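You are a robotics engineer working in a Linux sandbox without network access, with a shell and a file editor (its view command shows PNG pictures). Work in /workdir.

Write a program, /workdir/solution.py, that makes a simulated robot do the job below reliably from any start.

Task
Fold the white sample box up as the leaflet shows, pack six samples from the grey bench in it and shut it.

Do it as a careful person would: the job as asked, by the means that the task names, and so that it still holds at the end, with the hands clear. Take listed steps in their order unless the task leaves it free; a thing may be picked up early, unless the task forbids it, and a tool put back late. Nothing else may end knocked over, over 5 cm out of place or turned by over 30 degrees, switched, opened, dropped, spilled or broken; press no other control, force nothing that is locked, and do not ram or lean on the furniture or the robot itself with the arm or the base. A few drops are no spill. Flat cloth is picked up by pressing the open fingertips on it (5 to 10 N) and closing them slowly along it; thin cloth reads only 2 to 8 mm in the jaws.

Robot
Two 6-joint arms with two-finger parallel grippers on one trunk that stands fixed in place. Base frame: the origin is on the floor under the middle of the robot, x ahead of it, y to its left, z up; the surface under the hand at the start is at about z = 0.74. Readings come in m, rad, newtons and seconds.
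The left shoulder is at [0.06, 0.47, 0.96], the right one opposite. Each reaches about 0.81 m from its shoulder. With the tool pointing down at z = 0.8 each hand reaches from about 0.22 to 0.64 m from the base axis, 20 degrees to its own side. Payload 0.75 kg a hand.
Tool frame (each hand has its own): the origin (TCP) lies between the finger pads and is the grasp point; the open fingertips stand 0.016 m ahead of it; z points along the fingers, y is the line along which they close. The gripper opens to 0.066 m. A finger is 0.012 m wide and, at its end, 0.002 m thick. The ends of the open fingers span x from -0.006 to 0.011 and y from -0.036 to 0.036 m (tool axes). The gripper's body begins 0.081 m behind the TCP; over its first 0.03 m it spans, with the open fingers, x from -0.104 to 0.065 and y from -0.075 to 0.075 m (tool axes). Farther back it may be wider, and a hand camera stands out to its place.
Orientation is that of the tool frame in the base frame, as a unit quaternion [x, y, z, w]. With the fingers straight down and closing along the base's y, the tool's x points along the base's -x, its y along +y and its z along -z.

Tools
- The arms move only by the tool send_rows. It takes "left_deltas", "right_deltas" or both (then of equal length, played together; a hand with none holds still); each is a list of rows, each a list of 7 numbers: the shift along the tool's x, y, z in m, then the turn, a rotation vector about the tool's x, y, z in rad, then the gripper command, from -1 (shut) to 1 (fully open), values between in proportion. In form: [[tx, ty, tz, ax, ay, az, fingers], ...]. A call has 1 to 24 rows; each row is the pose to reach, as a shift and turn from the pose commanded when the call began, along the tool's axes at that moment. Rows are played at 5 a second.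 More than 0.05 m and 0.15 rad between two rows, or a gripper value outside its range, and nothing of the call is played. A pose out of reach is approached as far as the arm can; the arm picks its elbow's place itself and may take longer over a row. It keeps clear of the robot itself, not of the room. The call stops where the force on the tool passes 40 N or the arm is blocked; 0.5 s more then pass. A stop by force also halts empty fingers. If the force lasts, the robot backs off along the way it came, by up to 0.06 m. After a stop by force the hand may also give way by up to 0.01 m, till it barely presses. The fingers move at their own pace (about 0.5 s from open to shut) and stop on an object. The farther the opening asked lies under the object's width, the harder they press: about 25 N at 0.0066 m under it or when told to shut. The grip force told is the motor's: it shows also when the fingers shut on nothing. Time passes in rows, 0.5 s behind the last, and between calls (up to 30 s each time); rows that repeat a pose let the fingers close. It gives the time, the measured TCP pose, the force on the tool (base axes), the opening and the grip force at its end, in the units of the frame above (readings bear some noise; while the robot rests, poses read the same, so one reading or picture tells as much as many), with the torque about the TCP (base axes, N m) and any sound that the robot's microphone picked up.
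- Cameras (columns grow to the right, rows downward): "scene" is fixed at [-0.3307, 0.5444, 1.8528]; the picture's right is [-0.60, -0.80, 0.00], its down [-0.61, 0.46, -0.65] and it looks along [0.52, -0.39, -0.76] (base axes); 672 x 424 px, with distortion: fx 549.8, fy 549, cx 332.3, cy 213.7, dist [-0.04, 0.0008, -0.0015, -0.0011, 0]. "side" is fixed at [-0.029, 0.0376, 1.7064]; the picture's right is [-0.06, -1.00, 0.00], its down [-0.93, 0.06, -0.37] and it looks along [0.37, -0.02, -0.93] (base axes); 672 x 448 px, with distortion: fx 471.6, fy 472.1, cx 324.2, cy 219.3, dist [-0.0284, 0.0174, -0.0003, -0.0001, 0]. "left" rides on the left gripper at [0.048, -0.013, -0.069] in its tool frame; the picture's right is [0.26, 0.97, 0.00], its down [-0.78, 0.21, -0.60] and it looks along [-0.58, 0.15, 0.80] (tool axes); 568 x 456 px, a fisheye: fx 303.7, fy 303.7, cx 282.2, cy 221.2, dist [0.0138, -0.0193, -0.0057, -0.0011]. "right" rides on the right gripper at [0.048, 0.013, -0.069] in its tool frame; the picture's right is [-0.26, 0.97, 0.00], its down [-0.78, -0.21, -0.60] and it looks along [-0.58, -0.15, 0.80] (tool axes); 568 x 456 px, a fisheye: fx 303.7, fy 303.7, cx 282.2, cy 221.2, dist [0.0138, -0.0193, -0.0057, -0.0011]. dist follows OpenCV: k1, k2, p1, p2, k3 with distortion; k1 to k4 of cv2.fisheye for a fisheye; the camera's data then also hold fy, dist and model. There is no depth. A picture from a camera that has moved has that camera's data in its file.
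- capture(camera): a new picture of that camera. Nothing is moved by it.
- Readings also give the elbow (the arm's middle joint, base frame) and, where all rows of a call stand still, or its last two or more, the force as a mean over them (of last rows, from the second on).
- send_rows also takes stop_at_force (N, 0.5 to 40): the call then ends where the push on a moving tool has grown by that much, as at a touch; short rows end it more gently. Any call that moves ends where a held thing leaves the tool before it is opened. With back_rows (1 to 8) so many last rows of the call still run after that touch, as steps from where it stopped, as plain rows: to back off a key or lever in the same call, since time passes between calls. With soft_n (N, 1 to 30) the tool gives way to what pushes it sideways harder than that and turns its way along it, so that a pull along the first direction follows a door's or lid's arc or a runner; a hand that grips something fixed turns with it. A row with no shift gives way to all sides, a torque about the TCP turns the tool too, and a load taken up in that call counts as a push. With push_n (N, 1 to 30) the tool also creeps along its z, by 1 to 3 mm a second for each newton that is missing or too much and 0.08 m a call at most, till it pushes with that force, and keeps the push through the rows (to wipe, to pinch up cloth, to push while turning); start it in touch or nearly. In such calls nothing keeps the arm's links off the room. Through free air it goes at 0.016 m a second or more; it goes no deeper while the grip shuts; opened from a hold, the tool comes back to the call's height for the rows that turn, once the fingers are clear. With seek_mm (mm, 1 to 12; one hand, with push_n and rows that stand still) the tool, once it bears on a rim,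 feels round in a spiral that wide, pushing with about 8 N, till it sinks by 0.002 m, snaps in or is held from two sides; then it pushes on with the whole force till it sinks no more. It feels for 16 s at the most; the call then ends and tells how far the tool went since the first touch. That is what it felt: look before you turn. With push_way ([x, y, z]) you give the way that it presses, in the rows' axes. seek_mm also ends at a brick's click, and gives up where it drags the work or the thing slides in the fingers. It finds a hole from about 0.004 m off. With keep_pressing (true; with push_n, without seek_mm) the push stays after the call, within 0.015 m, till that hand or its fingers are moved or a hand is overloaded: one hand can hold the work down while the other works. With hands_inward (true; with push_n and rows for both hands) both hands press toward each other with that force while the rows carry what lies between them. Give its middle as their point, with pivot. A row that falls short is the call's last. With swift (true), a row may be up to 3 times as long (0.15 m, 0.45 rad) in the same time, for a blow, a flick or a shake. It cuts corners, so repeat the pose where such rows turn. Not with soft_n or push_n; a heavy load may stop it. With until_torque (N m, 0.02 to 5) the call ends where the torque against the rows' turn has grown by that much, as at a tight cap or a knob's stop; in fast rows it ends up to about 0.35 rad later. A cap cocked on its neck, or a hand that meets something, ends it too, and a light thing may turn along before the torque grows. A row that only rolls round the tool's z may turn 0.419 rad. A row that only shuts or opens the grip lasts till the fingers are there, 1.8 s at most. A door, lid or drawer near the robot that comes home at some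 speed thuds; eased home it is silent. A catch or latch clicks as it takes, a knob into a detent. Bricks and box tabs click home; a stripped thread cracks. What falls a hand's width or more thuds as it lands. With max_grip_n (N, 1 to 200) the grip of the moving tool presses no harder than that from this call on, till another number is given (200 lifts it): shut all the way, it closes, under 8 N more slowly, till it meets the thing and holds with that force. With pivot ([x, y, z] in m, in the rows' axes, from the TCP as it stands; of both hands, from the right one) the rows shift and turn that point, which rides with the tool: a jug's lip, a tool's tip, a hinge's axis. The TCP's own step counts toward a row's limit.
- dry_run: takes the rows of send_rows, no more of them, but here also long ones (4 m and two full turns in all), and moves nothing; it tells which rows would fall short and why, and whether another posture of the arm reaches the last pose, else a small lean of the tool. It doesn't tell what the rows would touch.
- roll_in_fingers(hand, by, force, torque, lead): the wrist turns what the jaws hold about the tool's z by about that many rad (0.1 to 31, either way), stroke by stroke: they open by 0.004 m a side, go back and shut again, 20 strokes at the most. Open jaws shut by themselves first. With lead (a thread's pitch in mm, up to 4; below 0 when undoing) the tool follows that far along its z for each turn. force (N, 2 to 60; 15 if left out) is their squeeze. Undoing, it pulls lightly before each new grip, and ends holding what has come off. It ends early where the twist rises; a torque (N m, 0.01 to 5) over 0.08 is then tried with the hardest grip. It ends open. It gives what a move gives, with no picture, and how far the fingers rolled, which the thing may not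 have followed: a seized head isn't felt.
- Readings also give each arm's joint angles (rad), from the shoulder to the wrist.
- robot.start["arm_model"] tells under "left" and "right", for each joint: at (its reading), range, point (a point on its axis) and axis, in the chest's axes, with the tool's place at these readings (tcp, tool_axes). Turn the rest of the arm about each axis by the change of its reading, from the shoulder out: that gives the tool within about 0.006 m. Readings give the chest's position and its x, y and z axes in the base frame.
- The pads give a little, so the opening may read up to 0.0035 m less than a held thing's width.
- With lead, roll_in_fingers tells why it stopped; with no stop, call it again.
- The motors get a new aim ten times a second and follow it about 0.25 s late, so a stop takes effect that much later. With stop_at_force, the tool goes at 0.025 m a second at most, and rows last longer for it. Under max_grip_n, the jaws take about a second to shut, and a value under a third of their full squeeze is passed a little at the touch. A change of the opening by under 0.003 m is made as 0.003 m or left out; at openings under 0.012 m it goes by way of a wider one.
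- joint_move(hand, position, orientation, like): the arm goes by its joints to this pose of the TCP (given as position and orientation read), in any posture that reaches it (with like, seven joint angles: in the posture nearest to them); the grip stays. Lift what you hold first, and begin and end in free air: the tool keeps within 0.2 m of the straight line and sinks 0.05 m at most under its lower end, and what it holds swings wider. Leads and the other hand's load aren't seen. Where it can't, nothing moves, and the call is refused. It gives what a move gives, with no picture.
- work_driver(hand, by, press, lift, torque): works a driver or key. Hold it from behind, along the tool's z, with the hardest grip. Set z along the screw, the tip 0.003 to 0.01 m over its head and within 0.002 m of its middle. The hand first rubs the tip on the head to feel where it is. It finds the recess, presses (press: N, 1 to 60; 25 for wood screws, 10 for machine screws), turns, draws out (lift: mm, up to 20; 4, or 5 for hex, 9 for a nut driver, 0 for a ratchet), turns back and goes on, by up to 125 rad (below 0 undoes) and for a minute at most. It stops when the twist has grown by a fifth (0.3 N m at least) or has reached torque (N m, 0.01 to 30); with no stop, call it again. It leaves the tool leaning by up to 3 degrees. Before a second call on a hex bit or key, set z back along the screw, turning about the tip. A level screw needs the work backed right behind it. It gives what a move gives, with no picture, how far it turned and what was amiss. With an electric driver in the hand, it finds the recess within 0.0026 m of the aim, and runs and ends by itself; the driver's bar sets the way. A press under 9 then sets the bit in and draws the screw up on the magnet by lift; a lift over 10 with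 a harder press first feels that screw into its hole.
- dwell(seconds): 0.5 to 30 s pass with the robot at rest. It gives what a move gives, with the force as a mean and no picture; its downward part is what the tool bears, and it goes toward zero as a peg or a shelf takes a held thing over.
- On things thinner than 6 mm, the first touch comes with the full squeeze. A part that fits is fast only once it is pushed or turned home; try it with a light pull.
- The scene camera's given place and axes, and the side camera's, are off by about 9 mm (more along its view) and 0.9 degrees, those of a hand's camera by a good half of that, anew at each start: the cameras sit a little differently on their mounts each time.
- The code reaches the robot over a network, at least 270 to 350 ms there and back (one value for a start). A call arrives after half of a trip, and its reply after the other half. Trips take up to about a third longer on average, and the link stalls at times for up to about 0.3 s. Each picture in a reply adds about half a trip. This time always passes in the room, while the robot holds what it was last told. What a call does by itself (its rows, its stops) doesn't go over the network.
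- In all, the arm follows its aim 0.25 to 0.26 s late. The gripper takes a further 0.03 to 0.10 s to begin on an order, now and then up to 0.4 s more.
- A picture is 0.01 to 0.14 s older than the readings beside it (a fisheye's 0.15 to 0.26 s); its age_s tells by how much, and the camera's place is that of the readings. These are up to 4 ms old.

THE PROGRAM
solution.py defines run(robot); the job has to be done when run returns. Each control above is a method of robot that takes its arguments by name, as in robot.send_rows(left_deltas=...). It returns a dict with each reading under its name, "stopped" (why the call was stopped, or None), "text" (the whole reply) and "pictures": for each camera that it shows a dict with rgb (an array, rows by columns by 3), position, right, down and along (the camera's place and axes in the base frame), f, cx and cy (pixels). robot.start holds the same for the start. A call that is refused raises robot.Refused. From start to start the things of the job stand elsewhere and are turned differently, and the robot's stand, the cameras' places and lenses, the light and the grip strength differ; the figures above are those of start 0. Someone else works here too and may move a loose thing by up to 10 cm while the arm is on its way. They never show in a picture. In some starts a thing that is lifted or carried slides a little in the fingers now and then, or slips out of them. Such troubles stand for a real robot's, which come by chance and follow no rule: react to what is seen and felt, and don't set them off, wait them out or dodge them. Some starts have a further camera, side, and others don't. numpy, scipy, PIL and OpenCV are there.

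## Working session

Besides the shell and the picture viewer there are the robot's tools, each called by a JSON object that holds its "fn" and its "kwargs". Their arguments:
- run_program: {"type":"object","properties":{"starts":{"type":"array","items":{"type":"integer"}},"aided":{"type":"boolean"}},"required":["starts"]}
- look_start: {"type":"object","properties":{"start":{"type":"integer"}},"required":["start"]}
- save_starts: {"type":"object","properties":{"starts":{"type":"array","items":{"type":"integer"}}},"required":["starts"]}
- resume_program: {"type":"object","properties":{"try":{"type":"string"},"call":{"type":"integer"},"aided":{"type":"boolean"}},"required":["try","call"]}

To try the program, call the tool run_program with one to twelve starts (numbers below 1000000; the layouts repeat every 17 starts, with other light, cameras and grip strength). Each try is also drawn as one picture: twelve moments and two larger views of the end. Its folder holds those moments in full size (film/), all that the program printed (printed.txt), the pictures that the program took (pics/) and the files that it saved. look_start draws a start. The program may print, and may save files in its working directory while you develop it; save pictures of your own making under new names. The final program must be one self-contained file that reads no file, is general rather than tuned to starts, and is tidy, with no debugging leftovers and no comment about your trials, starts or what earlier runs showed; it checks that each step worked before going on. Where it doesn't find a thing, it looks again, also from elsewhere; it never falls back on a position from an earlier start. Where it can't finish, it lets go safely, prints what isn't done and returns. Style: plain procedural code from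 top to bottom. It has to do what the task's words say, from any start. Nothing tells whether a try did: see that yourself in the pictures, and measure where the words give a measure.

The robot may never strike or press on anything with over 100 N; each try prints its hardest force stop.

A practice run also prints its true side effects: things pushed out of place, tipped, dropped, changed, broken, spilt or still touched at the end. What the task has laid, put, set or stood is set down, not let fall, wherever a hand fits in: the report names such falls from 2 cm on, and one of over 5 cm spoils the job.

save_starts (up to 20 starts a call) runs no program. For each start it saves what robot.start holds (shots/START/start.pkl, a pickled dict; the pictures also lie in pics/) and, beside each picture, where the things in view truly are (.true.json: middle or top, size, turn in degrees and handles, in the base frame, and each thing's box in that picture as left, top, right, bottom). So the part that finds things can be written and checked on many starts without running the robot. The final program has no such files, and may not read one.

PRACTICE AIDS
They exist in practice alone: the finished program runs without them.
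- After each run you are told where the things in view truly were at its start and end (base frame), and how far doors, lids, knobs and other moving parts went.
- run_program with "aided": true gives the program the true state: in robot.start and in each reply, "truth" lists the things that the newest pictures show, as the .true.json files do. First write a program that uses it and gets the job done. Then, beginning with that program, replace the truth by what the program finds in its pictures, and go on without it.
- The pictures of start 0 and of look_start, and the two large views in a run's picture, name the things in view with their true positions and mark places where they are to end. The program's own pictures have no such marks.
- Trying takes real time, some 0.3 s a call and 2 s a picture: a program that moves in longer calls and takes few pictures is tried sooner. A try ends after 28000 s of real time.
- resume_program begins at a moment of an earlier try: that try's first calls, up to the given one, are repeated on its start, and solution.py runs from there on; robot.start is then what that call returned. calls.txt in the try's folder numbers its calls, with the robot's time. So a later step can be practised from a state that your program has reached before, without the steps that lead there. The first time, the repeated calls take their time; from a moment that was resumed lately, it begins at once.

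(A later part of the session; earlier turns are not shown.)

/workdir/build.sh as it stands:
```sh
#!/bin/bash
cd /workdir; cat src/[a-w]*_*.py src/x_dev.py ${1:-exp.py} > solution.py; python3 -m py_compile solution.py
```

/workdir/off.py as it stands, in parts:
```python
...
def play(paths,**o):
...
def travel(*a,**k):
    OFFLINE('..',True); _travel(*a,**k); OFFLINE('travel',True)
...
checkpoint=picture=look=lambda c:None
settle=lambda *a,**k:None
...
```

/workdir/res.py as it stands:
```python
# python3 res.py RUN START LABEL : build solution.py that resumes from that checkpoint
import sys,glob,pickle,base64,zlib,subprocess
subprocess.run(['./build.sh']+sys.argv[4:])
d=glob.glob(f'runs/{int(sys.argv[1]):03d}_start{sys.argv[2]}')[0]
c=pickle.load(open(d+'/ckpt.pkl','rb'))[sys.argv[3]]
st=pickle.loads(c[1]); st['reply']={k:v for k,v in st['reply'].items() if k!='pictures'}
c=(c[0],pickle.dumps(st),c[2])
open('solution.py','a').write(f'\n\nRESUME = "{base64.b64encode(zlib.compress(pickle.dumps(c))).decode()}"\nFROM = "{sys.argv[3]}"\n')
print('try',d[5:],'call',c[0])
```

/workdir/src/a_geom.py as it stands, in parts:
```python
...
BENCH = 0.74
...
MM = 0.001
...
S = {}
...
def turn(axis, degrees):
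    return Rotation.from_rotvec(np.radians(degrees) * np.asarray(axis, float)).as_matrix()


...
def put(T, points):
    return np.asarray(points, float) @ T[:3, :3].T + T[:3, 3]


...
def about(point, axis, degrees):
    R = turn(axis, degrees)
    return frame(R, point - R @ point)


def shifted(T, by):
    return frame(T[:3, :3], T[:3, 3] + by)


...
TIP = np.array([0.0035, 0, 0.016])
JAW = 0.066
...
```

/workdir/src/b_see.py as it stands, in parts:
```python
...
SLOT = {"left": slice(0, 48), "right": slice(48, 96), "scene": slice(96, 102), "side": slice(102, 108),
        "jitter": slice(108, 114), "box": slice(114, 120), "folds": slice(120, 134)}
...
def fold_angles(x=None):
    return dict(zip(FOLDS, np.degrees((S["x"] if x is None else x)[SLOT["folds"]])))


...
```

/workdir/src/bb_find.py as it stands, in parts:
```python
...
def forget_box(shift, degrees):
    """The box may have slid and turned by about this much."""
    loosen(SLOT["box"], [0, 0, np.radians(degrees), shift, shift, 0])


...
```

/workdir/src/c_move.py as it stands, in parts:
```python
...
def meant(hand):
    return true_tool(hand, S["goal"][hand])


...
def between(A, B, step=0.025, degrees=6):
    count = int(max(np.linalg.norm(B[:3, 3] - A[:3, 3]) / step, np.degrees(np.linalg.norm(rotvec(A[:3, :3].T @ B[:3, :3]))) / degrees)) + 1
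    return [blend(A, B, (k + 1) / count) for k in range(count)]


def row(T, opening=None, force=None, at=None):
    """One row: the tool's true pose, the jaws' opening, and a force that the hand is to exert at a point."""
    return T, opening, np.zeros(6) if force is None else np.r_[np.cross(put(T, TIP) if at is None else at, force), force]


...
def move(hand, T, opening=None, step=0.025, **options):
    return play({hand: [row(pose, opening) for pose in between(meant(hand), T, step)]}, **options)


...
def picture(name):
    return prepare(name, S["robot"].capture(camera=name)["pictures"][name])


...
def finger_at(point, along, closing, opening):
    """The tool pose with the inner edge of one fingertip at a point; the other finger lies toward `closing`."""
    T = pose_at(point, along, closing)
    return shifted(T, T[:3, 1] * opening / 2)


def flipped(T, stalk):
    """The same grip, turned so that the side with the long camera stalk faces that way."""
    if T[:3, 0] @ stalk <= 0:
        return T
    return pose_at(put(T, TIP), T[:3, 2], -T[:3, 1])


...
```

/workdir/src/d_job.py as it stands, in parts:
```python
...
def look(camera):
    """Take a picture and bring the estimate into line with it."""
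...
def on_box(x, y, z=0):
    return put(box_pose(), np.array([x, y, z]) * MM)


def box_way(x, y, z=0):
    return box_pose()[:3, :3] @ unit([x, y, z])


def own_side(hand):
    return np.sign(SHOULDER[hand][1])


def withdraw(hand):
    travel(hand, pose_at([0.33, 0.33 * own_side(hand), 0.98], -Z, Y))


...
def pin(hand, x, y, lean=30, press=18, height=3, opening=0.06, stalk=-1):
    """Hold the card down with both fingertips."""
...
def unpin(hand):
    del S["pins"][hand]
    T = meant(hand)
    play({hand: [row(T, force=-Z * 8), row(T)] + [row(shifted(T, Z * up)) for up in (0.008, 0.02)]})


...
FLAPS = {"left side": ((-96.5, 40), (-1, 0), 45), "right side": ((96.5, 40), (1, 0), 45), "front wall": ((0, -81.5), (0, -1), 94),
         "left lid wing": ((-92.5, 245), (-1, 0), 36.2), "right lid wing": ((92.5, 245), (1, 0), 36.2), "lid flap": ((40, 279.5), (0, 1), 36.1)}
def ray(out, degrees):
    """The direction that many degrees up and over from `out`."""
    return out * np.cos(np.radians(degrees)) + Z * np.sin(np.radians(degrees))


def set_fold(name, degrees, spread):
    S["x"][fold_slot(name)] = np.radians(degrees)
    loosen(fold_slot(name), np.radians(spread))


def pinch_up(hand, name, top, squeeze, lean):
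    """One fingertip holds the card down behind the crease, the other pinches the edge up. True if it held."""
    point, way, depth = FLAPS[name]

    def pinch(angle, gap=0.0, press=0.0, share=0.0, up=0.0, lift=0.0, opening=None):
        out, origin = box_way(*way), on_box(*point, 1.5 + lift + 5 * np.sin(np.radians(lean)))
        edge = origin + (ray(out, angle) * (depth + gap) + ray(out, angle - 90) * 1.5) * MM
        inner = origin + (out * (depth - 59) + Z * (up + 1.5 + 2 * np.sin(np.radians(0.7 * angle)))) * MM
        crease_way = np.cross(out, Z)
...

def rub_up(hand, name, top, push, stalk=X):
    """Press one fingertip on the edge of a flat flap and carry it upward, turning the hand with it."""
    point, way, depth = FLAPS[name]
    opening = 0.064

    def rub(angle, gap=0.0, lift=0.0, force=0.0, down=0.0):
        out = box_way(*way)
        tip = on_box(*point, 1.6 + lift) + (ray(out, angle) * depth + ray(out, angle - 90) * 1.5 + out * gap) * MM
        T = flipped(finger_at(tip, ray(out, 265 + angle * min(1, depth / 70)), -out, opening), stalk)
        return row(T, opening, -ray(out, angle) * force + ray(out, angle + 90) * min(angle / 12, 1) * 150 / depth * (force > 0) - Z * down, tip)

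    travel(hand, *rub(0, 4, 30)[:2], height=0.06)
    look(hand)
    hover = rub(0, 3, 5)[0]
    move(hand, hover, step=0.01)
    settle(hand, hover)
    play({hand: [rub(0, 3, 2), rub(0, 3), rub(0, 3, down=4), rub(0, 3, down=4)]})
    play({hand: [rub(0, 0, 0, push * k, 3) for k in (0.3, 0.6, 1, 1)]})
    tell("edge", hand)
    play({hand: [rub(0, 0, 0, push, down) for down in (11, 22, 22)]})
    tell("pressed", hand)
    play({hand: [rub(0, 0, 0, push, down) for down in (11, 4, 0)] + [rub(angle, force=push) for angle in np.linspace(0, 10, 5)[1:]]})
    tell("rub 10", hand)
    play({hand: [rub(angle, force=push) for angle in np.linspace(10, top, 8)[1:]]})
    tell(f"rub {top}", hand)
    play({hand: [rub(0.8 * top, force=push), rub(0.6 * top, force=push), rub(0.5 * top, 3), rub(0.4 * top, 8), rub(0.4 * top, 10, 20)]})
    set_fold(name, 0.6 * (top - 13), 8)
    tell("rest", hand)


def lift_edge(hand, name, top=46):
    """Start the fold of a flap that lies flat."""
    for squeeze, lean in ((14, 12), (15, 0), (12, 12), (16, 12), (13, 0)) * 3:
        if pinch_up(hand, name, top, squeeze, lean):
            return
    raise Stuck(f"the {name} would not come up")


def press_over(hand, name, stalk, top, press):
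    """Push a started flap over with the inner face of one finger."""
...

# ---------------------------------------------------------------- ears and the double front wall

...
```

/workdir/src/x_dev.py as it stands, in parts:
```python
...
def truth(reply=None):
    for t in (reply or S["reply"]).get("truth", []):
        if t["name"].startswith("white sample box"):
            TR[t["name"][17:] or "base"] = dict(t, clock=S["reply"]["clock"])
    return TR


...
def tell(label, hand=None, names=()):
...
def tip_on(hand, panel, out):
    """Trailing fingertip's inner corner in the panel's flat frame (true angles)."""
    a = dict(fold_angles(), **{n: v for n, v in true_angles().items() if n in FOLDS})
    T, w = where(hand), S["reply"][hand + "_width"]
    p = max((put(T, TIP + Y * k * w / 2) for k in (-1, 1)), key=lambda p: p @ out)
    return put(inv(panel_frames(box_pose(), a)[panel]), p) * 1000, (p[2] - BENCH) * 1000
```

{"fn": "resume_program", "kwargs": {"try": "043_start7", "call": 259, "aided": true}}

```text
start 7: the program ran to its end; ended at 688 s after 69 calls; force stops 0; side effects: sample box lid is still touched; picture: runs/044_start7/film.png
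truly, at the start (base frame, m): white sample box middle [0.389, 0.145, 0.741], turned 8.0 degrees; sample middle [0.488, -0.149, 0.749], turned -88.0 degrees; white sample box inside top [0.389, 0.146, 0.743], turned 8.0 degrees; sample middle [0.519, -0.224, 0.749], turned -82.0 degrees; sample middle [0.422, -0.239, 0.749], turned -78.0 degrees; sample middle [0.321, -0.248, 0.749], turned -67.0 degrees; sample middle [0.405, -0.112, 0.749], turned -96.0 degrees; sample middle [0.318, -0.102, 0.749], turned -119.0 degrees; white sample box front wall middle [0.403, 0.041, 0.741], turned to -0.0 degrees (shut 90.0, open 0.0); white sample box left front ear middle [0.285, 0.023, 0.741], turned to -0.0 degrees (shut 90.0, open 0.0); white sample box wall top middle [0.406, 0.016, 0.741], turned to -0.0 degrees (shut 90.0, open 0.0); white sample box inner wall middle [0.41, -0.01, 0.741], turned to 0.0 degrees (shut 90.0, open 0.0); white sample box left side middle [0.271, 0.129, 0.741], turned to 0.0 degrees (shut 90.0, open 0.0); white sample box right front ear middle [0.521, 0.054, 0.741], turned to -0.0 degrees (shut 90.0, open 0.0); white sample box back wall middle [0.375, 0.248, 0.741], turned to -0.0 degrees (shut 90.0, open 0.0); white sample box right side middle [0.507, 0.16, 0.741], turned to 0.0 degrees (shut 90.0, open 0.0)
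truly, at the end (base frame, m): white sample box middle [0.407, -0.105, 0.742], turned -1.0 degrees; sample middle [0.591, -0.37, 0.749], turned -179.0 degrees; white sample box inside top [0.407, -0.103, 0.743], turned -1.0 degrees; sample middle [0.511, -0.37, 0.749], turned 179.0 degrees; sample middle [0.43, -0.371, 0.749], turned -177.0 degrees; sample middle [0.349, -0.372, 0.749], turned -178.0 degrees; sample middle [0.59, -0.294, 0.749], turned 179.0 degrees; sample middle [0.509, -0.294, 0.749], turned -179.0 degrees; white sample box back wall middle [0.408, -0.001, 0.741], turned to -0.0 degrees (shut 90.0, open 0.0); white sample box left lid wing middle [0.301, 0.103, 0.742], turned to 1.4 degrees (shut 90.0, open 0.0); white sample box lid middle [0.41, 0.098, 0.741], turned to 0.1 degrees (shut 90.0, open 0.0); white sample box right back ear middle [0.48, -0.022, 0.764], turned to 77.2 degrees (shut 90.0, open 0.0); white sample box left back ear middle [0.336, -0.019, 0.764], turned to 73.9 degrees (shut 90.0, open 0.0); white sample box right lid wing middle [0.519, 0.1, 0.742], turned to 0.2 degrees (shut 90.0, open 0.0); white sample box lid flap middle [0.411, 0.193, 0.742], turned to 0.0 degrees (shut 90.0, open 0.0); white sample box right side middle [0.504, -0.106, 0.764], turned to 88.9 degrees (shut 90.0, open 0.0)
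truly, parts that move: white sample box front wall turns from 90 (shut) to 0 (open) degrees: -0 at the start, -0 to 89.4 on the way, 89.4 at the end; white sample box left front ear turns from 90 (shut) to 0 (open) degrees: -0 at the start, -0 to -0 on the way, -0 at the end; white sample box wall top turns from 90 (shut) to 0 (open) degrees: -0 at the start, -0 to 85.3 on the way, 85.3 at the end; white sample box inner wall turns from 90 (shut) to 0 (open) degrees: 0 at the start, 0 to 93.8 on the way, 93.8 at the end; white sample box left side turns from 90 (shut) to 0 (open) degrees: 0 at the start, 0 to 90.3 on the way, 90.3 at the end; white sample box right front ear turns from 90 (shut) to 0 (open) degrees: -0 at the start, -0 to -0 on the way, -0 at the end; white sample box back wall turns from 90 (shut) to 0 (open) degrees: -0 at the start, -0 to -0 on the way, -0 at the end; white sample box right side turns from 90 (shut) to 0 (open) degrees: 0 at the start, 0 to 88.9 on the way, 88.9 at the end
lean 0 press 22 push 7  | pr: -0.9,-1.0 z-1.0 a-0.0 F[-6. -1. 23.] | 9: -0.8,-1.2 z2.8 a6.1 F[-8.  0. -9.] | 30: -18.6,19.3 z19.7 a0.5 F[-2.  1. -5.]
lean 0 press 22 push 11  | pr: -2.6,-0.9 z-1.0 a-0.1 F[-14.   3.  24.] | 9: -2.6,-0.8 z2.5 a5.3 F[-11.   1.  -6.] | 30: -27.0,18.7 z19.0 a0.6 F[-3.  1. -4.]
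lean 12 press 22 push 7  | pr: -0.6,-0.8 z-0.6 a0.2 F[-6.  0. 23.] | 9: -10.6,7.3 z8.0 a1.0 F[-0.  2. -5.] | 30: -15.5,19.9 z20.5 a1.0 F[-1.  0. -5.]
lean 12 press 22 push 11  | pr: -2.0,-1.2 z-0.9 a0.2 F[-8. -4. 21.] | 9: -2.5,-0.5 z4.1 a7.4 F[-9.  0. -9.] | 30: -21.3,20.0 z20.4 a0.6 F[-2.  0. -5.]
lean -8 press 22 push 7  | pr: 0.4,-1.0 z-1.0 a0.0 F[-9.  2. 28.] | 9: 0.1,-1.2 z1.9 a4.6 F[-8.  2. -8.] | 30: -19.4,18.7 z19.2 a1.0 F[-2.  1. -5.]
lean 0 press 22 push 4  | pr: -0.4,-1.1 z-0.7 a0.3 F[-1. -3. 27.] | 9: -7.6,6.9 z7.8 a1.4 F[-1. -0. -5.] | 30: -13.2,19.5 z20.3 a1.4 F[-2.  1. -6.]
ckpt end 328
```

```bash
cd /workdir
cp src/d_job.py tmp/d_job_044.py
python3 - <<'E'
s=open('/workdir/src/d_job.py').read()
old=s[s.index("def rub_up("):s.index("def lift_edge(")]
new='''def rub_up(hand, name, hinge, top, back, push, stalk, lean=0):
    """Press one fingertip on a flap's edge and carry it up about a crease by `top` degrees, and down again to `back`."""
    point, way, depth = FLAPS[name]
    opening = 0.064

    def rub(angle, gap=0.0, lift=0.0, force=0.0, down=0.0):
        out, pivot, slope = box_way(*way), on_box(*hinge, 1.5), fold_angles()[name]
        tip = on_box(*point, 1.5) + (ray(out, slope) * depth + ray(out, slope - 90) * 1.5 + out * gap) * MM
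        tip[2] = max(tip[2] - 0.008, BENCH + (0.1 + 5 * np.sin(np.radians(lean))) * MM) + lift * MM
        fingers = turn(box_way(-own_side(hand), 0), lean) @ ray(out, 265)
        T = about(pivot, np.cross(out, Z), angle) @ flipped(finger_at(tip, fingers, -out, opening), stalk)
        lifting = min(angle / 12, 1) * 0.2 / ((tip - pivot) @ out) * (force > 0)
        return row(T, opening, ray(out, angle + 90) * lifting - ray(out, angle) * force - Z * down, put(T, TIP + Y * opening / 2 * np.sign(T[:3, 1] @ out)))

    travel(hand, *rub(0, 4, 30)[:2], height=0.06)
    look(hand)
    hover = rub(0, 3, 5)[0]
    move(hand, hover, step=0.01)
    settle(hand, hover)
    flat = fold_angles()[name] < 5
    play({hand: [rub(0, 3, 2), rub(0, 3), rub(0, 3, down=4 * flat), rub(0, 3, down=4 * flat)]})
    play({hand: [rub(0, 0, 0, push * k, 3 * flat) for k in (0.3, 0.6, 1, 1)]})
    if flat:
        play({hand: [rub(0, 0, 0, push, down) for down in (11, 22, 22)]})
    tell("pressed", hand)
    play({hand: [rub(0, 0, 0, push, down * flat) for down in (11, 4, 0)] + [rub(angle, force=push) for angle in np.linspace(0, top, 18)[1:]]})
    tell(f"rub {top}", hand)
    picture("scene")
    play({hand: [rub(angle, force=push) for angle in np.linspace(top, back, 8)[1:]] + [rub(back, 3), rub(back, 8), rub(back, 10, 20)]})
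    tell("rest", hand)


'''
s=s.replace(old,new)
open('/workdir/src/d_job.py','w').write(s)
E
cat > exp.py <<'E'


CHEAT = True


def pair(near, far, x, y_near, y_far):
    if "right" in S["pins"]: unpin("right")
    pin("right", -x + 4, y_near, 35, 22, opening=0)
    rub_up("left", far, (-x, 0), 34, 0, 5, Y, 10)
    set_fold(near, 12, 4)
    unpin("right")
    checkpoint("first")
    pin("left", x - 4, y_far, 30, 22, opening=0)
    rub_up("right", near, (x, 0), 34, 0, 4, -Y, 25)
    set_fold(far, 12, 4)
    unpin("left")
    checkpoint("second")


def experiment(robot):
    FLAPS["left lid wing"] = ((-92.5, 200), (-1, 0), 36.2)
    FLAPS["right lid wing"] = ((92.5, 235), (1, 0), 36.2)
    withdraw("left")
    pair("left lid wing", "right lid wing", 92.5, 225, 215)
    FLAPS["left lid wing"] = ((-92.5, 245), (-1, 0), 36.2)
    FLAPS["right lid wing"] = ((92.5, 245), (1, 0), 36.2)
    withdraw("left")
    pin("right", 0, 152, 36, 25, opening=0.04, stalk=1)
    for name in ("left lid wing", "right lid wing"):
        press_over("left", name, Y, 165, 6)
    picture("scene")


def offline(robot):
    S["x"][SLOT["box"]] = [0, 0, 0, 0.41, -0.10, 0]
    withdraw("left"); withdraw("right")
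    for name in ("front wall", "wall top", "inner wall", "left side", "right side", "left front ear", "right front ear", "left back ear", "right back ear"):
        set_fold(name, 90 - 14 * ("back" in name), 2)
    experiment(robot)
E
python3 off.py; python3 res.py 43 7 "left lid wing"
```

```text
  46 rub 34       slack 0.24l2 pitch 0.51l miss -0l bench 81l room 41l hands 7 box 80l fing 23l
  90 pressed      slack 0.31r2 pitch 0.59r miss -0r bench 49r room 47r hands 76 box 6r fing 12r
 100 rub 34       slack -0.05r2 pitch 0.60r miss -5r bench 49r room 51r hands 18 box 6r fing 12r
 105 rest         slack 0.11r2 pitch 0.58r miss -0r bench 49r room 41r hands 29 box 6r fing 12r
try 043_start7 call 259
```

```bash
cd /workdir; python3 - <<'E'
s=open('/workdir/src/d_job.py').read()
s=s.replace('''        fingers = turn(box_way(-own_side(hand), 0), lean) @ ray(out, 265)
        T = about(pivot, np.cross(out, Z), angle) @ flipped(finger_at(tip, fingers, -out, opening), stalk)
        lifting = min(angle / 12, 1) * 0.2 / ((tip - pivot) @ out) * (force > 0)
        return row(T, opening, ray(out, angle + 90) * lifting - ray(out, angle) * force - Z * down, put(T, TIP + Y * opening / 2 * np.sign(T[:3, 1] @ out)))
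''','''        lifting = min(angle / 12, 1) * 0.2 / ((tip - pivot) @ out) * (force > 0)
        tip, R = put(about(pivot, np.cross(out, Z), angle), tip), turn(np.cross(out, Z), follow * angle)
        T = flipped(finger_at(tip, R @ turn(box_way(-own_side(hand), 0), lean) @ ray(out, 265), R @ -out, opening), stalk)
        return row(T, opening, ray(out, angle + 90) * lifting - ray(out, angle) * force - Z * down, tip)
''').replace("push, stalk, lean=0):","push, stalk, lean=0, follow=1):")
open('/workdir/src/d_job.py','w').write(s)
s=open('exp.py').read()
s=s.replace("5, Y, 10)","5, Y, 10, 0.6)").replace("4, -Y, 25)","4, Y, 30, 0)").replace("(-92.5, 200)","(-92.5, 215)")
open('exp.py','w').write(s)
E
python3 off.py; python3 res.py 43 7 "left lid wing"
```

```text
try 043_start7 call 259
```

{"fn": "resume_program", "kwargs": {"try": "043_start7", "call": 259, "aided": true}}

```text
start 7: the program ran to its end; ended at 717 s after 56 calls; force stops 0; side effects: sample box lid is still touched; picture: runs/045_start7/film.png
truly, at the start (base frame, m): white sample box middle [0.389, 0.145, 0.741], turned 8.0 degrees; sample middle [0.488, -0.149, 0.749], turned -88.0 degrees; white sample box inside top [0.389, 0.146, 0.743], turned 8.0 degrees; sample middle [0.519, -0.224, 0.749], turned -82.0 degrees; sample middle [0.422, -0.239, 0.749], turned -78.0 degrees; sample middle [0.321, -0.248, 0.749], turned -67.0 degrees; sample middle [0.405, -0.112, 0.749], turned -96.0 degrees; sample middle [0.318, -0.102, 0.749], turned -119.0 degrees; white sample box front wall middle [0.403, 0.041, 0.741], turned to -0.0 degrees (shut 90.0, open 0.0); white sample box left front ear middle [0.285, 0.023, 0.741], turned to -0.0 degrees (shut 90.0, open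 0.0); white sample box wall top middle [0.406, 0.016, 0.741], turned to -0.0 degrees (shut 90.0, open 0.0); white sample box inner wall middle [0.41, -0.01, 0.741], turned to 0.0 degrees (shut 90.0, open 0.0); white sample box left side middle [0.271, 0.129, 0.741], turned to 0.0 degrees (shut 90.0, open 0.0); white sample box right front ear middle [0.521, 0.054, 0.741], turned to -0.0 degrees (shut 90.0, open 0.0); white sample box back wall middle [0.375, 0.248, 0.741], turned to -0.0 degrees (shut 90.0, open 0.0); white sample box right side middle [0.507, 0.16, 0.741], turned to 0.0 degrees (shut 90.0, open 0.0)
truly, at the end (base frame, m): white sample box middle [0.41, -0.103, 0.742], turned 2.0 degrees; sample middle [0.591, -0.37, 0.749], turned -179.0 degrees; white sample box inside top [0.41, -0.101, 0.743], turned 2.0 degrees; sample middle [0.511, -0.37, 0.749], turned 179.0 degrees; sample middle [0.43, -0.371, 0.749], turned -177.0 degrees; sample middle [0.349, -0.372, 0.749], turned -178.0 degrees; sample middle [0.59, -0.294, 0.749], turned 179.0 degrees; sample middle [0.509, -0.294, 0.749], turned -179.0 degrees; white sample box back wall middle [0.407, 0.001, 0.742], turned to -0.1 degrees (shut 90.0, open 0.0); white sample box lid middle [0.404, 0.1, 0.741], turned to 0.1 degrees (shut 90.0, open 0.0); white sample box left back ear middle [0.336, -0.02, 0.764], turned to 73.8 degrees (shut 90.0, open 0.0); white sample box right lid wing middle [0.513, 0.106, 0.742], turned to 0.1 degrees (shut 90.0, open 0.0); white sample box left lid wing middle [0.295, 0.1, 0.742], turned to 0.1 degrees (shut 90.0, open 0.0); white sample box lid flap middle [0.402, 0.195, 0.742], turned to 0.1 degrees (shut 90.0, open 0.0); white sample box left side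 middle [0.313, -0.105, 0.764], turned to 90.2 degrees (shut 90.0, open 0.0); white sample box right side middle [0.507, -0.1, 0.764], turned to 88.9 degrees (shut 90.0, open 0.0)
truly, parts that move: white sample box front wall turns from 90 (shut) to 0 (open) degrees: -0 at the start, -0 to -0 on the way, -0 at the end; white sample box left front ear turns from 90 (shut) to 0 (open) degrees: -0 at the start, -0 to -0 on the way, -0 at the end; white sample box wall top turns from 90 (shut) to 0 (open) degrees: -0 at the start, -0 to -0 on the way, -0 at the end; white sample box inner wall turns from 90 (shut) to 0 (open) degrees: 0 at the start, 0 to 0 on the way, 0 at the end; white sample box left side turns from 90 (shut) to 0 (open) degrees: 0 at the start, 0 to 90.3 on the way, 90.2 at the end; white sample box right front ear turns from 90 (shut) to 0 (open) degrees: -0 at the start, -0 to -0 on the way, -0 at the end; white sample box back wall turns from 90 (shut) to 0 (open) degrees: -0 at the start, -0.2 to -0 on the way, -0.1 at the end; white sample box right side turns from 90 (shut) to 0 (open) degrees: 0 at the start, 0 to 88.9 on the way, 88.9 at the end
620s pressed: box 409,-103,1 ls=90 fw?=89 lfe?=90 lbe=74 wt?=85 iw?=94 rs?=89 rbe=77 rfe?=90 |l 97,239,3 lag 0.0,3.5,-0.3 w65.5 g4 F2,1,23
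624s rub 34: box 410,-103,2  |l 49,232,109 lag -11.4,-3.1,-7.6 w64.4 g0 F10,-6,-3
628s rest: box 410,-103,2  |l 107,238,23 lag -0.1,2.2,-1.1 w64.4 g0 F-1,1,-4
ckpt first 278
654s pressed: box 410,-103,2  |r -95,213,3 lag 1.4,-1.0,-1.8 w63.9 g0 F-3,4,21
658s rub 34: box 410,-103,2 rlw=2 |r -41,206,126 lag 17.2,-8.0,-2.8 w63.7 g0 F-6,-9,-1
662s rest: box 410,-102,2  |r -104,214,22 lag 2.6,-0.0,-3.1 w63.7 g0 F7,10,-5
ckpt second 295
689s upright: box 410,-103,2  |l -73,248,38 lag 12.4,3.1,3.5 w25.1 g0 F-5,6,2
695s over 165: box 410,-103,2  |l -55,249,5 lag 0.9,4.2,-4.3 w25.1 g0 F-5,5,4
699s rest: box 410,-103,2  |l -88,247,75 lag -0.6,1.8,-1.4 w25.1 g0 F0,1,-5
707s upright: box 410,-103,2 rlw=0 |l 68,238,31 lag -15.8,-7.5,-2.6 w25.1 g0 F8,-4,-4
712s over 165: box 410,-103,2  |l 49,247,2 lag -6.6,1.7,-7.1 w25.1 g0 F-0,0,6
717s rest: box 410,-103,2  |l 86,246,74 lag -1.2,0.5,-1.8 w25.1 g0 F-1,0,-4
ckpt end 315
```

```bash
cd /workdir; cat > exp.py <<'E'


CHEAT = True


def trial(hand, name, hinge, top, grip, stalk, lean, follow, press=20):
    point, way, depth = FLAPS[name]
    width = 0.05

    def rub(angle, lift=0.0, down=0.0, opening=0.0, force=4):
        out, pivot = box_way(*way), on_box(*hinge, 1.5)
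        tip = on_box(*point, 0.1 + lift + 5 * np.sin(np.radians(lean))) + out * depth * MM
        lifting = min(angle / 12, 1) * 0.3 / ((tip - pivot) @ out)
        tip, R = put(about(pivot, np.cross(out, Z), angle), tip), turn(np.cross(out, Z), follow * angle)
        T = flipped(finger_at(tip, R @ turn(box_way(-own_side(hand), 0), lean) @ ray(out, 264), R @ -out, width), stalk)
        return row(T, opening, ray(out, angle + 90) * lifting - Z * down - out * force * (opening == 0) * 0, tip)

    def say(l):
        p, z = tip_on(hand, name, box_way(*way)); t = truth()
        return f" | {l}: x{abs(p[0]) - 128.7:.1f} z{z:.1f} wing z{(t[name]['centre'][2] - BENCH) * 1000:.0f} t{t['base']['tilt']} w{S['reply'][hand + '_width'] * 1000:.0f} g{S['reply'][hand + '_grasp_force']:.0f}"
    wide = width + 0.008
    travel(hand, rub(0, 30)[0], wide, height=0.04)
    look(hand)
    hover = rub(0, 5)[0]
    move(hand, hover, step=0.01)
    settle(hand, hover)
    play({hand: [rub(0, 2, 0, wide), rub(0, 0, 0, wide), rub(0, 0, 2, wide), rub(0, 0, 2, wide)]})
    play({hand: [rub(0, 0, 2)] * 4}, max_grip_n=grip); s = say("shut")
    play({hand: [rub(0, 0, press * k) for k in (0.5, 1, 1)]}); s += say("pr")
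    play({hand: [rub(0, 0, press * k) for k in (0.5, 0.2, 0)] + [rub(a) for a in (1, 2, 3)]}); s += say(3)
    if S["reply"][hand + "_width"] > 0.02:
        play({hand: [rub(a) for a in np.linspace(3, top, 7)[1:]]}); s += say(top)
        play({hand: [rub(a) for a in np.linspace(top, 0.5, 7)[1:]]})
    play({hand: [rub(0.5, 0, 0, JAW)] * 2 + [rub(0, 25, 0, JAW)]}, max_grip_n=200)
    print("lean", lean, "grip", grip, "press", press, s)


def experiment(robot):
    FLAPS["right lid wing"] = ((92.5, 235), (1, 0), 36.2)
    withdraw("left")
    unpin("right")
    pin("right", -89, 225, 35, 22, opening=0)
    checkpoint("pinned")
    for lean, grip, press in ((0, 6, 20), (0, 9, 20), (0, 4, 20), (10, 6, 20), (10, 9, 20), (0, 6, 8)):
        trial("left", "right lid wing", (-92.5, 0), 15, grip, Y, lean, 0.6, press)
E
python3 res.py 43 7 "left lid wing"
```

```text
try 043_start7 call 259
```

{"fn": "resume_program", "kwargs": {"try": "043_start7", "call": 259, "aided": true}}

```text
start 7: the program ran to its end; ended at 735 s after 73 calls; force stops 0; side effects: sample box lid is still touched; picture: runs/046_start7/film.png
truly, at the start (base frame, m): white sample box middle [0.389, 0.145, 0.741], turned 8.0 degrees; sample middle [0.488, -0.149, 0.749], turned -88.0 degrees; white sample box inside top [0.389, 0.146, 0.743], turned 8.0 degrees; sample middle [0.519, -0.224, 0.749], turned -82.0 degrees; sample middle [0.422, -0.239, 0.749], turned -78.0 degrees; sample middle [0.321, -0.248, 0.749], turned -67.0 degrees; sample middle [0.405, -0.112, 0.749], turned -96.0 degrees; sample middle [0.318, -0.102, 0.749], turned -119.0 degrees; white sample box front wall middle [0.403, 0.041, 0.741], turned to -0.0 degrees (shut 90.0, open 0.0);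 white sample box left front ear middle [0.285, 0.023, 0.741], turned to -0.0 degrees (shut 90.0, open 0.0); white sample box wall top middle [0.406, 0.016, 0.741], turned to -0.0 degrees (shut 90.0, open 0.0); white sample box inner wall middle [0.41, -0.01, 0.741], turned to 0.0 degrees (shut 90.0, open 0.0); white sample box left side middle [0.271, 0.129, 0.741], turned to 0.0 degrees (shut 90.0, open 0.0); white sample box right front ear middle [0.521, 0.054, 0.741], turned to -0.0 degrees (shut 90.0, open 0.0); white sample box back wall middle [0.375, 0.248, 0.741], turned to -0.0 degrees (shut 90.0, open 0.0); white sample box right side middle [0.507, 0.16, 0.741], turned to 0.0 degrees (shut 90.0, open 0.0)
truly, at the end (base frame, m): white sample box middle [0.428, -0.085, 0.742], turned 10.0 degrees; sample middle [0.591, -0.37, 0.749], turned -179.0 degrees; white sample box inside top [0.427, -0.084, 0.743], turned 10.0 degrees; sample middle [0.511, -0.37, 0.749], turned 179.0 degrees; sample middle [0.43, -0.371, 0.749], turned -177.0 degrees; sample middle [0.349, -0.372, 0.749], turned -178.0 degrees; sample middle [0.59, -0.294, 0.749], turned 179.0 degrees; sample middle [0.509, -0.294, 0.749], turned -179.0 degrees; white sample box left lid wing middle [0.285, 0.1, 0.742], turned to 2.6 degrees (shut 90.0, open 0.0); white sample box right lid wing middle [0.501, 0.136, 0.742], turned to 0.9 degrees (shut 90.0, open 0.0); white sample box lid middle [0.394, 0.115, 0.741], turned to 0.1 degrees (shut 90.0, open 0.0); white sample box lid flap middle [0.378, 0.208, 0.742], turned to 0.1 degrees (shut 90.0, open 0.0); white sample box left back ear middle [0.342, -0.013, 0.764], turned to 73.8 degrees (shut 90.0, open 0.0); white sample box back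 wall middle [0.41, 0.017, 0.742], turned to -0.1 degrees (shut 90.0, open 0.0); white sample box right back ear middle [0.485, 0.009, 0.764], turned to 77.1 degrees (shut 90.0, open 0.0); white sample box left side middle [0.332, -0.102, 0.764], turned to 90.2 degrees (shut 90.0, open 0.0)
truly, parts that move: white sample box front wall turns from 90 (shut) to 0 (open) degrees: -0 at the start, -0 to -0 on the way, -0 at the end; white sample box left front ear turns from 90 (shut) to 0 (open) degrees: -0 at the start, -0 to -0 on the way, -0 at the end; white sample box wall top turns from 90 (shut) to 0 (open) degrees: -0 at the start, -0 to -0 on the way, -0 at the end; white sample box inner wall turns from 90 (shut) to 0 (open) degrees: 0 at the start, 0 to 0 on the way, 0 at the end; white sample box left side turns from 90 (shut) to 0 (open) degrees: 0 at the start, 0 to 90.3 on the way, 90.2 at the end; white sample box right front ear turns from 90 (shut) to 0 (open) degrees: -0 at the start, -0 to -0 on the way, -0 at the end; white sample box back wall turns from 90 (shut) to 0 (open) degrees: -0 at the start, -0.1 to -0 on the way, -0.1 at the end; white sample box right side turns from 90 (shut) to 0 (open) degrees: 0 at the start, 0 to 88.9 on the way, 88.9 at the end
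ckpt pinned 265
lean 0 grip 6 press 20  | shut: x-2.9 z0.3 wing z2 t0 w24 g4 | pr: x-3.0 z-0.1 wing z1 t0 w24 g4 | 3: x-3.5 z16.8 wing z16 t4 w14 g4
lean 0 grip 9 press 20  | shut: x-1.5 z-0.4 wing z2 t0 w29 g6 | pr: x-1.5 z-0.2 wing z2 t0 w29 g6 | 3: x-2.0 z18.2 wing z18 t4 w17 g5
lean 0 grip 4 press 20  | shut: x-0.2 z-0.3 wing z2 t0 w37 g3 | pr: x-0.4 z-0.4 wing z2 t0 w35 g4 | 3: x-0.9 z15.0 wing z16 t4 w26 g3 | 15: x-4.5 z60.4 wing z57 t15 w22 g3
lean 10 grip 6 press 20  | shut: x-1.2 z1.7 wing z2 t0 w21 g6 | pr: x-1.0 z1.3 wing z1 t0 w21 g5 | 3: x-23.9 z13.4 wing z2 t0 w0 g0
lean 10 grip 9 press 20  | shut: x0.1 z1.8 wing z2 t0 w21 g6 | pr: x-0.5 z1.4 wing z1 t0 w21 g9 | 3: x-0.1 z19.2 wing z17 t4 w10 g5
lean 0 grip 6 press 8  | shut: x-1.0 z1.2 wing z3 t0 w22 g5 | pr: x-1.1 z0.7 wing z2 t0 w22 g4 | 3: x-0.9 z17.1 wing z16 t4 w13 g4
ckpt end 332
```

```bash
cd /workdir
python3 - <<'E'
s=open('/workdir/src/d_job.py').read()
old=s[s.index("def pinch_up("):s.index("# ---------------------------------------------------------------- ears and")]
new='''def rub_up(hand, name, hinge, top, back, stalk, lean=0, follow=0.6, grip=4):
    """Carry a flap's edge up about a crease by `top` degrees, and down again to `back`. True if it held.

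    The jaws shut with little force, so that one fingertip bears steadily on the edge."""
    point, way, depth = FLAPS[name]
    width = 0.048

    def rub(angle, opening=0.0, lift=0.0, down=0.0):
        out, pivot, slope = box_way(*way), on_box(*hinge, 1.5), fold_angles()[name]
        tip = on_box(*point, 1.5) + (ray(out, slope) * depth + ray(out, slope - 90) * 1.5) * MM
        tip[2] = max(tip[2] - 0.008, BENCH + (0.1 + 5 * np.sin(np.radians(lean))) * MM) + lift * MM
        force = (ray(out, angle + 90) * min(angle / 12, 1) * 0.25 / ((tip - pivot) @ out) - ray(out, angle) * 5) * (opening == 0)
        tip, R = put(about(pivot, np.cross(out, Z), angle), tip), turn(np.cross(out, Z), follow * angle)
        T = flipped(finger_at(tip, R @ turn(box_way(-own_side(hand), 0), lean) @ ray(out, 263), R @ -out, width), stalk)
        return row(T, opening, force - Z * down, tip)

    wide = width + 0.008
    travel(hand, *rub(0, wide, 30)[:2], height=0.06)
    look(hand)
    hover = rub(0, wide, 5)[0]
    move(hand, hover, step=0.01)
    settle(hand, hover)
    flat = fold_angles()[name] < 5
    play({hand: [rub(0, wide, 2), rub(0, wide)] + [rub(0, wide, down=2 * flat)] * 2})
    play({hand: [rub(0, down=2 * flat)] * 4}, max_grip_n=grip)
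    if flat:
        play({hand: [rub(0, down=down) for down in (10, 20, 20)]})
    tell("pressed", hand)
    play({hand: [rub(0, down=down * flat) for down in (10, 4, 0)] + [rub(angle) for angle in np.linspace(0, top / 3, 7)[1:]]})
    tell("third", hand)
    if S["reply"][hand + "_width"] > 0.004:
        play({hand: [rub(angle) for angle in np.linspace(top / 3, top, 9)[1:]]})
    held = S["reply"][hand + "_width"] > 0.004
    tell(f"rub {top}", hand)
    if held:
        play({hand: [rub(angle) for angle in np.linspace(top, back, 10)[1:]]})
    T = meant(hand)
    play({hand: [row(T, JAW)] * 3 + [row(shifted(T, Z * 0.02))]}, max_grip_n=200)
    tell("rest", hand)
    return held


def press_over(hand, name, stalk, top, press):
    """Push a started flap over with the inner face of one finger."""
    point, way, depth = FLAPS[name]
    opening = 0.05

    def push(angle, force=0.0, gap=0.0):
        out, origin = box_way(*way), on_box(*point, 1.5)
        reach = np.interp(angle, [70, 100], [min(12, depth * np.sin(np.radians(first)) - 0.5), 11])
        tip = origin + (ray(out, angle) * depth + ray(out, angle - 90) * 1.5 - ray(out, max(angle, 85)) * reach + out * gap) * MM
        T = flipped(finger_at(tip, ray(out, np.interp(angle, [30, 90], [262, 268])), -out, opening), stalk)
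        return row(T, opening, ray(out, np.interp(angle, [15, 40, 60, 180], [175, 150, 155, 270])) * force, tip)

    first = fold_angles()[name]
    travel(hand, shifted(push(first, gap=5)[0], Z * 0.04), opening)
    look(hand)
    first = fold_angles()[name]
    rows = [row(P) for P in between(meant(hand), push(first, gap=5)[0], 0.01)] + [push(first, gap=5), push(first, gap=2)]
    play({hand: rows + [push(first, 3), push(first, 6)]})
    tell("touch", hand)
    play({hand: [push(angle, 7) for angle in np.arange(first, 90, 6)]})
    tell("upright", hand)
    play({hand: [push(angle, 5) for angle in np.linspace(90, 135, 10)]})
    play({hand: [push(angle, np.interp(angle, [135, top], [5, press])) for angle in [*np.linspace(141, top, 6), top, top]]})
    tell(f"over {top}", hand)
    rest = 0.6 * (top - 13)
    play({hand: [push(angle, 5 * (angle - rest) / (top - rest)) for angle in np.linspace(top, rest - 10, 10)]})
    set_fold(name, rest, 8)
    forget_box(0.001, 0.5)
    move(hand, shifted(meant(hand), Z * 0.04), step=0.015)
    tell("rest", hand)


'''
s=s.replace(old,new)
open('/workdir/src/d_job.py','w').write(s)
E
cat > exp.py <<'E'


CHEAT = True


def experiment(robot):
    FLAPS["left lid wing"] = ((-92.5, 215), (-1, 0), 36.2)
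    FLAPS["right lid wing"] = ((92.5, 230), (1, 0), 36.2)
    if FROM == "pinned":
        for _ in range(3):
            if rub_up("left", "right lid wing", (-92.5, 0), 35, 1, Y): break
        unpin("right")
        set_fold("left lid wing", 12, 4)
        checkpoint("first")
    if FROM in ("pinned", "first"):
        pin("left", 89, 215, 30, 22, opening=0)
        for _ in range(3):
            if rub_up("right", "left lid wing", (92.5, 0), 35, 1, Y, 30, 0): break
        set_fold("right lid wing", 12, 4)
        unpin("left")
        checkpoint("second")
    FLAPS["left lid wing"] = ((-92.5, 245), (-1, 0), 36.2)
    FLAPS["right lid wing"] = ((92.5, 245), (1, 0), 36.2)
    withdraw("left")
    pin("right", 0, 152, 36, 25, opening=0.05, stalk=1)
    for name in ("left lid wing", "right lid wing"):
        press_over("left", name, Y, 165, 6)
    picture("scene")


def offline(robot):
    global FROM
    FROM = "pinned"
    S["x"][SLOT["box"]] = [0, 0, 0, 0.41, -0.10, 0]
    withdraw("left"); withdraw("right")
    for name in ("front wall", "wall top", "inner wall", "left side", "right side", "left front ear", "right front ear", "left back ear", "right back ear"):
        set_fold(name, 90 - 14 * ("back" in name), 2)
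    pin("right", -89, 225, 35, 22, opening=0)
    S["fakehold"] = 1
    experiment(robot)
E
python3 off.py; python3 res.py 46 7 pinned
```

```text
  22 travel       slack 0.14l2 pitch 1.34l miss -0l bench 105l room 48l hands 67 box 104l fing 54l
  35 pressed      slack 0.04l2 pitch 1.41l miss -0l bench 75l room 31l hands 59 box 74l fing 25l
  40 third        slack 0.06l2 pitch 1.26l miss -0l bench 75l room 31l hands 55 box 74l fing 27l
  54 rest         slack 0.10l2 pitch 1.07l miss -0l bench 79l room 35l hands 48 box 77l fing 30l
 118 ..           slack 0.22r2 pitch 0.61r miss -0r bench 24r room 136r hands 290 box 22r fing 2r
 169 touch        slack 0.11l2 pitch 1.39l miss -0l bench 75l room 27l hands 64 box 67l fing 18l
 176 upright      slack 0.13l2 pitch 1.17l miss -0l bench 75l room 32l hands 41 box 67l fing 18l
try 046_start7 call 265
```

{"fn": "resume_program", "kwargs": {"try": "046_start7", "call": 265, "aided": true}}

```text
start 7: the program ran to its end; ended at 720 s after 53 calls; force stops 0; side effects: sample box lid is still touched; picture: runs/047_start7/film.png
truly, at the start (base frame, m): white sample box middle [0.389, 0.145, 0.741], turned 8.0 degrees; sample middle [0.488, -0.149, 0.749], turned -88.0 degrees; white sample box inside top [0.389, 0.146, 0.743], turned 8.0 degrees; sample middle [0.519, -0.224, 0.749], turned -82.0 degrees; sample middle [0.422, -0.239, 0.749], turned -78.0 degrees; sample middle [0.321, -0.248, 0.749], turned -67.0 degrees; sample middle [0.405, -0.112, 0.749], turned -96.0 degrees; sample middle [0.318, -0.102, 0.749], turned -119.0 degrees; white sample box front wall middle [0.403, 0.041, 0.741], turned to -0.0 degrees (shut 90.0, open 0.0); white sample box left front ear middle [0.285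, 0.023, 0.741], turned to -0.0 degrees (shut 90.0, open 0.0); white sample box wall top middle [0.406, 0.016, 0.741], turned to -0.0 degrees (shut 90.0, open 0.0); white sample box inner wall middle [0.41, -0.01, 0.741], turned to 0.0 degrees (shut 90.0, open 0.0); white sample box left side middle [0.271, 0.129, 0.741], turned to 0.0 degrees (shut 90.0, open 0.0); white sample box right front ear middle [0.521, 0.054, 0.741], turned to -0.0 degrees (shut 90.0, open 0.0); white sample box back wall middle [0.375, 0.248, 0.741], turned to -0.0 degrees (shut 90.0, open 0.0); white sample box right side middle [0.507, 0.16, 0.741], turned to 0.0 degrees (shut 90.0, open 0.0)
truly, at the end (base frame, m): white sample box middle [0.409, -0.101, 0.742], turned 2.0 degrees; sample middle [0.591, -0.37, 0.749], turned -179.0 degrees; white sample box inside top [0.409, -0.1, 0.743], turned 2.0 degrees; sample middle [0.511, -0.37, 0.749], turned 179.0 degrees; sample middle [0.43, -0.371, 0.749], turned -177.0 degrees; sample middle [0.349, -0.372, 0.749], turned -178.0 degrees; sample middle [0.59, -0.294, 0.749], turned 179.0 degrees; sample middle [0.509, -0.294, 0.749], turned -179.0 degrees; white sample box back wall middle [0.406, 0.003, 0.741], turned to -0.1 degrees (shut 90.0, open 0.0); white sample box lid middle [0.403, 0.102, 0.741], turned to 0.1 degrees (shut 90.0, open 0.0); white sample box right lid wing middle [0.494, 0.108, 0.759], turned to 90.3 degrees (shut 90.0, open 0.0); white sample box left back ear middle [0.335, -0.018, 0.764], turned to 73.9 degrees (shut 90.0, open 0.0); white sample box right back ear middle [0.479, -0.015, 0.764], turned to 77.1 degrees (shut 90.0, open 0.0); white sample box left lid wing middle [0.31, 0.102, 0.759], turned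 to 87.4 degrees (shut 90.0, open 0.0); white sample box lid flap middle [0.4, 0.196, 0.742], turned to 0.1 degrees (shut 90.0, open 0.0); white sample box left side middle [0.313, -0.104, 0.764], turned to 90.2 degrees (shut 90.0, open 0.0)
truly, parts that move: white sample box front wall turns from 90 (shut) to 0 (open) degrees: -0 at the start, -0 to -0 on the way, -0 at the end; white sample box left front ear turns from 90 (shut) to 0 (open) degrees: -0 at the start, -0 to -0 on the way, -0 at the end; white sample box wall top turns from 90 (shut) to 0 (open) degrees: -0 at the start, -0 to -0 on the way, -0 at the end; white sample box inner wall turns from 90 (shut) to 0 (open) degrees: 0 at the start, 0 to 0 on the way, 0 at the end; white sample box left side turns from 90 (shut) to 0 (open) degrees: 0 at the start, 0 to 90.3 on the way, 90.2 at the end; white sample box right front ear turns from 90 (shut) to 0 (open) degrees: -0 at the start, -0 to -0 on the way, -0 at the end; white sample box back wall turns from 90 (shut) to 0 (open) degrees: -0 at the start, -0.4 to -0 on the way, -0.1 at the end; white sample box right side turns from 90 (shut) to 0 (open) degrees: 0 at the start, 0 to 88.9 on the way, 88.9 at the end
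620s pressed: box 410,-102,1 ls=90 fw?=89 lfe?=90 lbe=74 wt?=85 iw?=94 rs?=89 rbe=77 rfe?=90 |l 104,231,3 lag -0.4,0.6,-0.5 w49.5 g2 F10,-3,21
622s third: box 408,-102,2 t11 llw=11 rlw=3 |l 100,232,45 lag -0.5,1.8,0.3 w47.4 g3 F20,-10,-3
625s rub 35: box 393,-102,2 t34 llw=34 |l 66,232,120 lag -0.0,2.0,-1.2 w47.1 g2 F14,-8,1
629s rest: box 410,-102,2 llw=5 rlw=1 |l 105,228,26 lag 0.1,-1.8,-0.5 w66.0 g0 F-3,1,-4
ckpt first 279
654s pressed: box 409,-101,2 llw=10 |r -103,215,6 lag 1.5,1.1,0.6 w47.4 g3 F-10,-8,1
656s third: box 411,-101,2 t8 llw=28 rlw=8 |r -101,215,47 lag -0.8,1.3,-3.1 w35.7 g3 F-6,0,-6
659s rub 35: box 427,-101,1 t34 rlw=34 |r -67,215,129 lag -3.2,1.8,-2.8 w15.9 g2 F-8,-5,-2
663s rest: box 409,-101,2 llw=32 rlw=14 |r -103,211,24 lag 1.3,-2.6,-5.0 w66.0 g0 F4,4,-5
ckpt second 296
688s touch: box 409,-101,2 llw=38 |l -93,245,14 lag 4.5,0.5,2.5 w50.8 g2 F-5,2,-4
690s upright: box 409,-101,2 llw=88 |l -68,245,27 lag 2.8,-0.2,-0.5 w51.3 g3 F-12,6,-0
696s over 165: box 409,-101,2 llw=164 |l -42,245,10 lag 1.2,-0.1,-0.6 w50.6 g0 F-6,3,8
700s rest: box 409,-101,2 llw=87 |l -75,246,65 lag -1.2,1.1,-1.9 w50.4 g0 F-0,1,-6
706s touch: box 409,-101,2  |l 102,247,4 lag -0.8,2.2,0.3 w51.5 g4 F22,-10,-2
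710s upright: box 409,-101,2 rlw=91 |l 68,247,30 lag -3.0,1.6,1.3 w51.1 g2 F15,-6,-1
715s over 165: box 409,-101,2 rlw=169 |l 41,247,8 lag -2.3,1.6,-2.2 w50.6 g1 F4,-2,6
719s rest: box 409,-101,2 rlw=90 |l 72,245,69 lag -1.5,0.4,-0.2 w50.4 g0 F0,-0,-5
ckpt end 318
```

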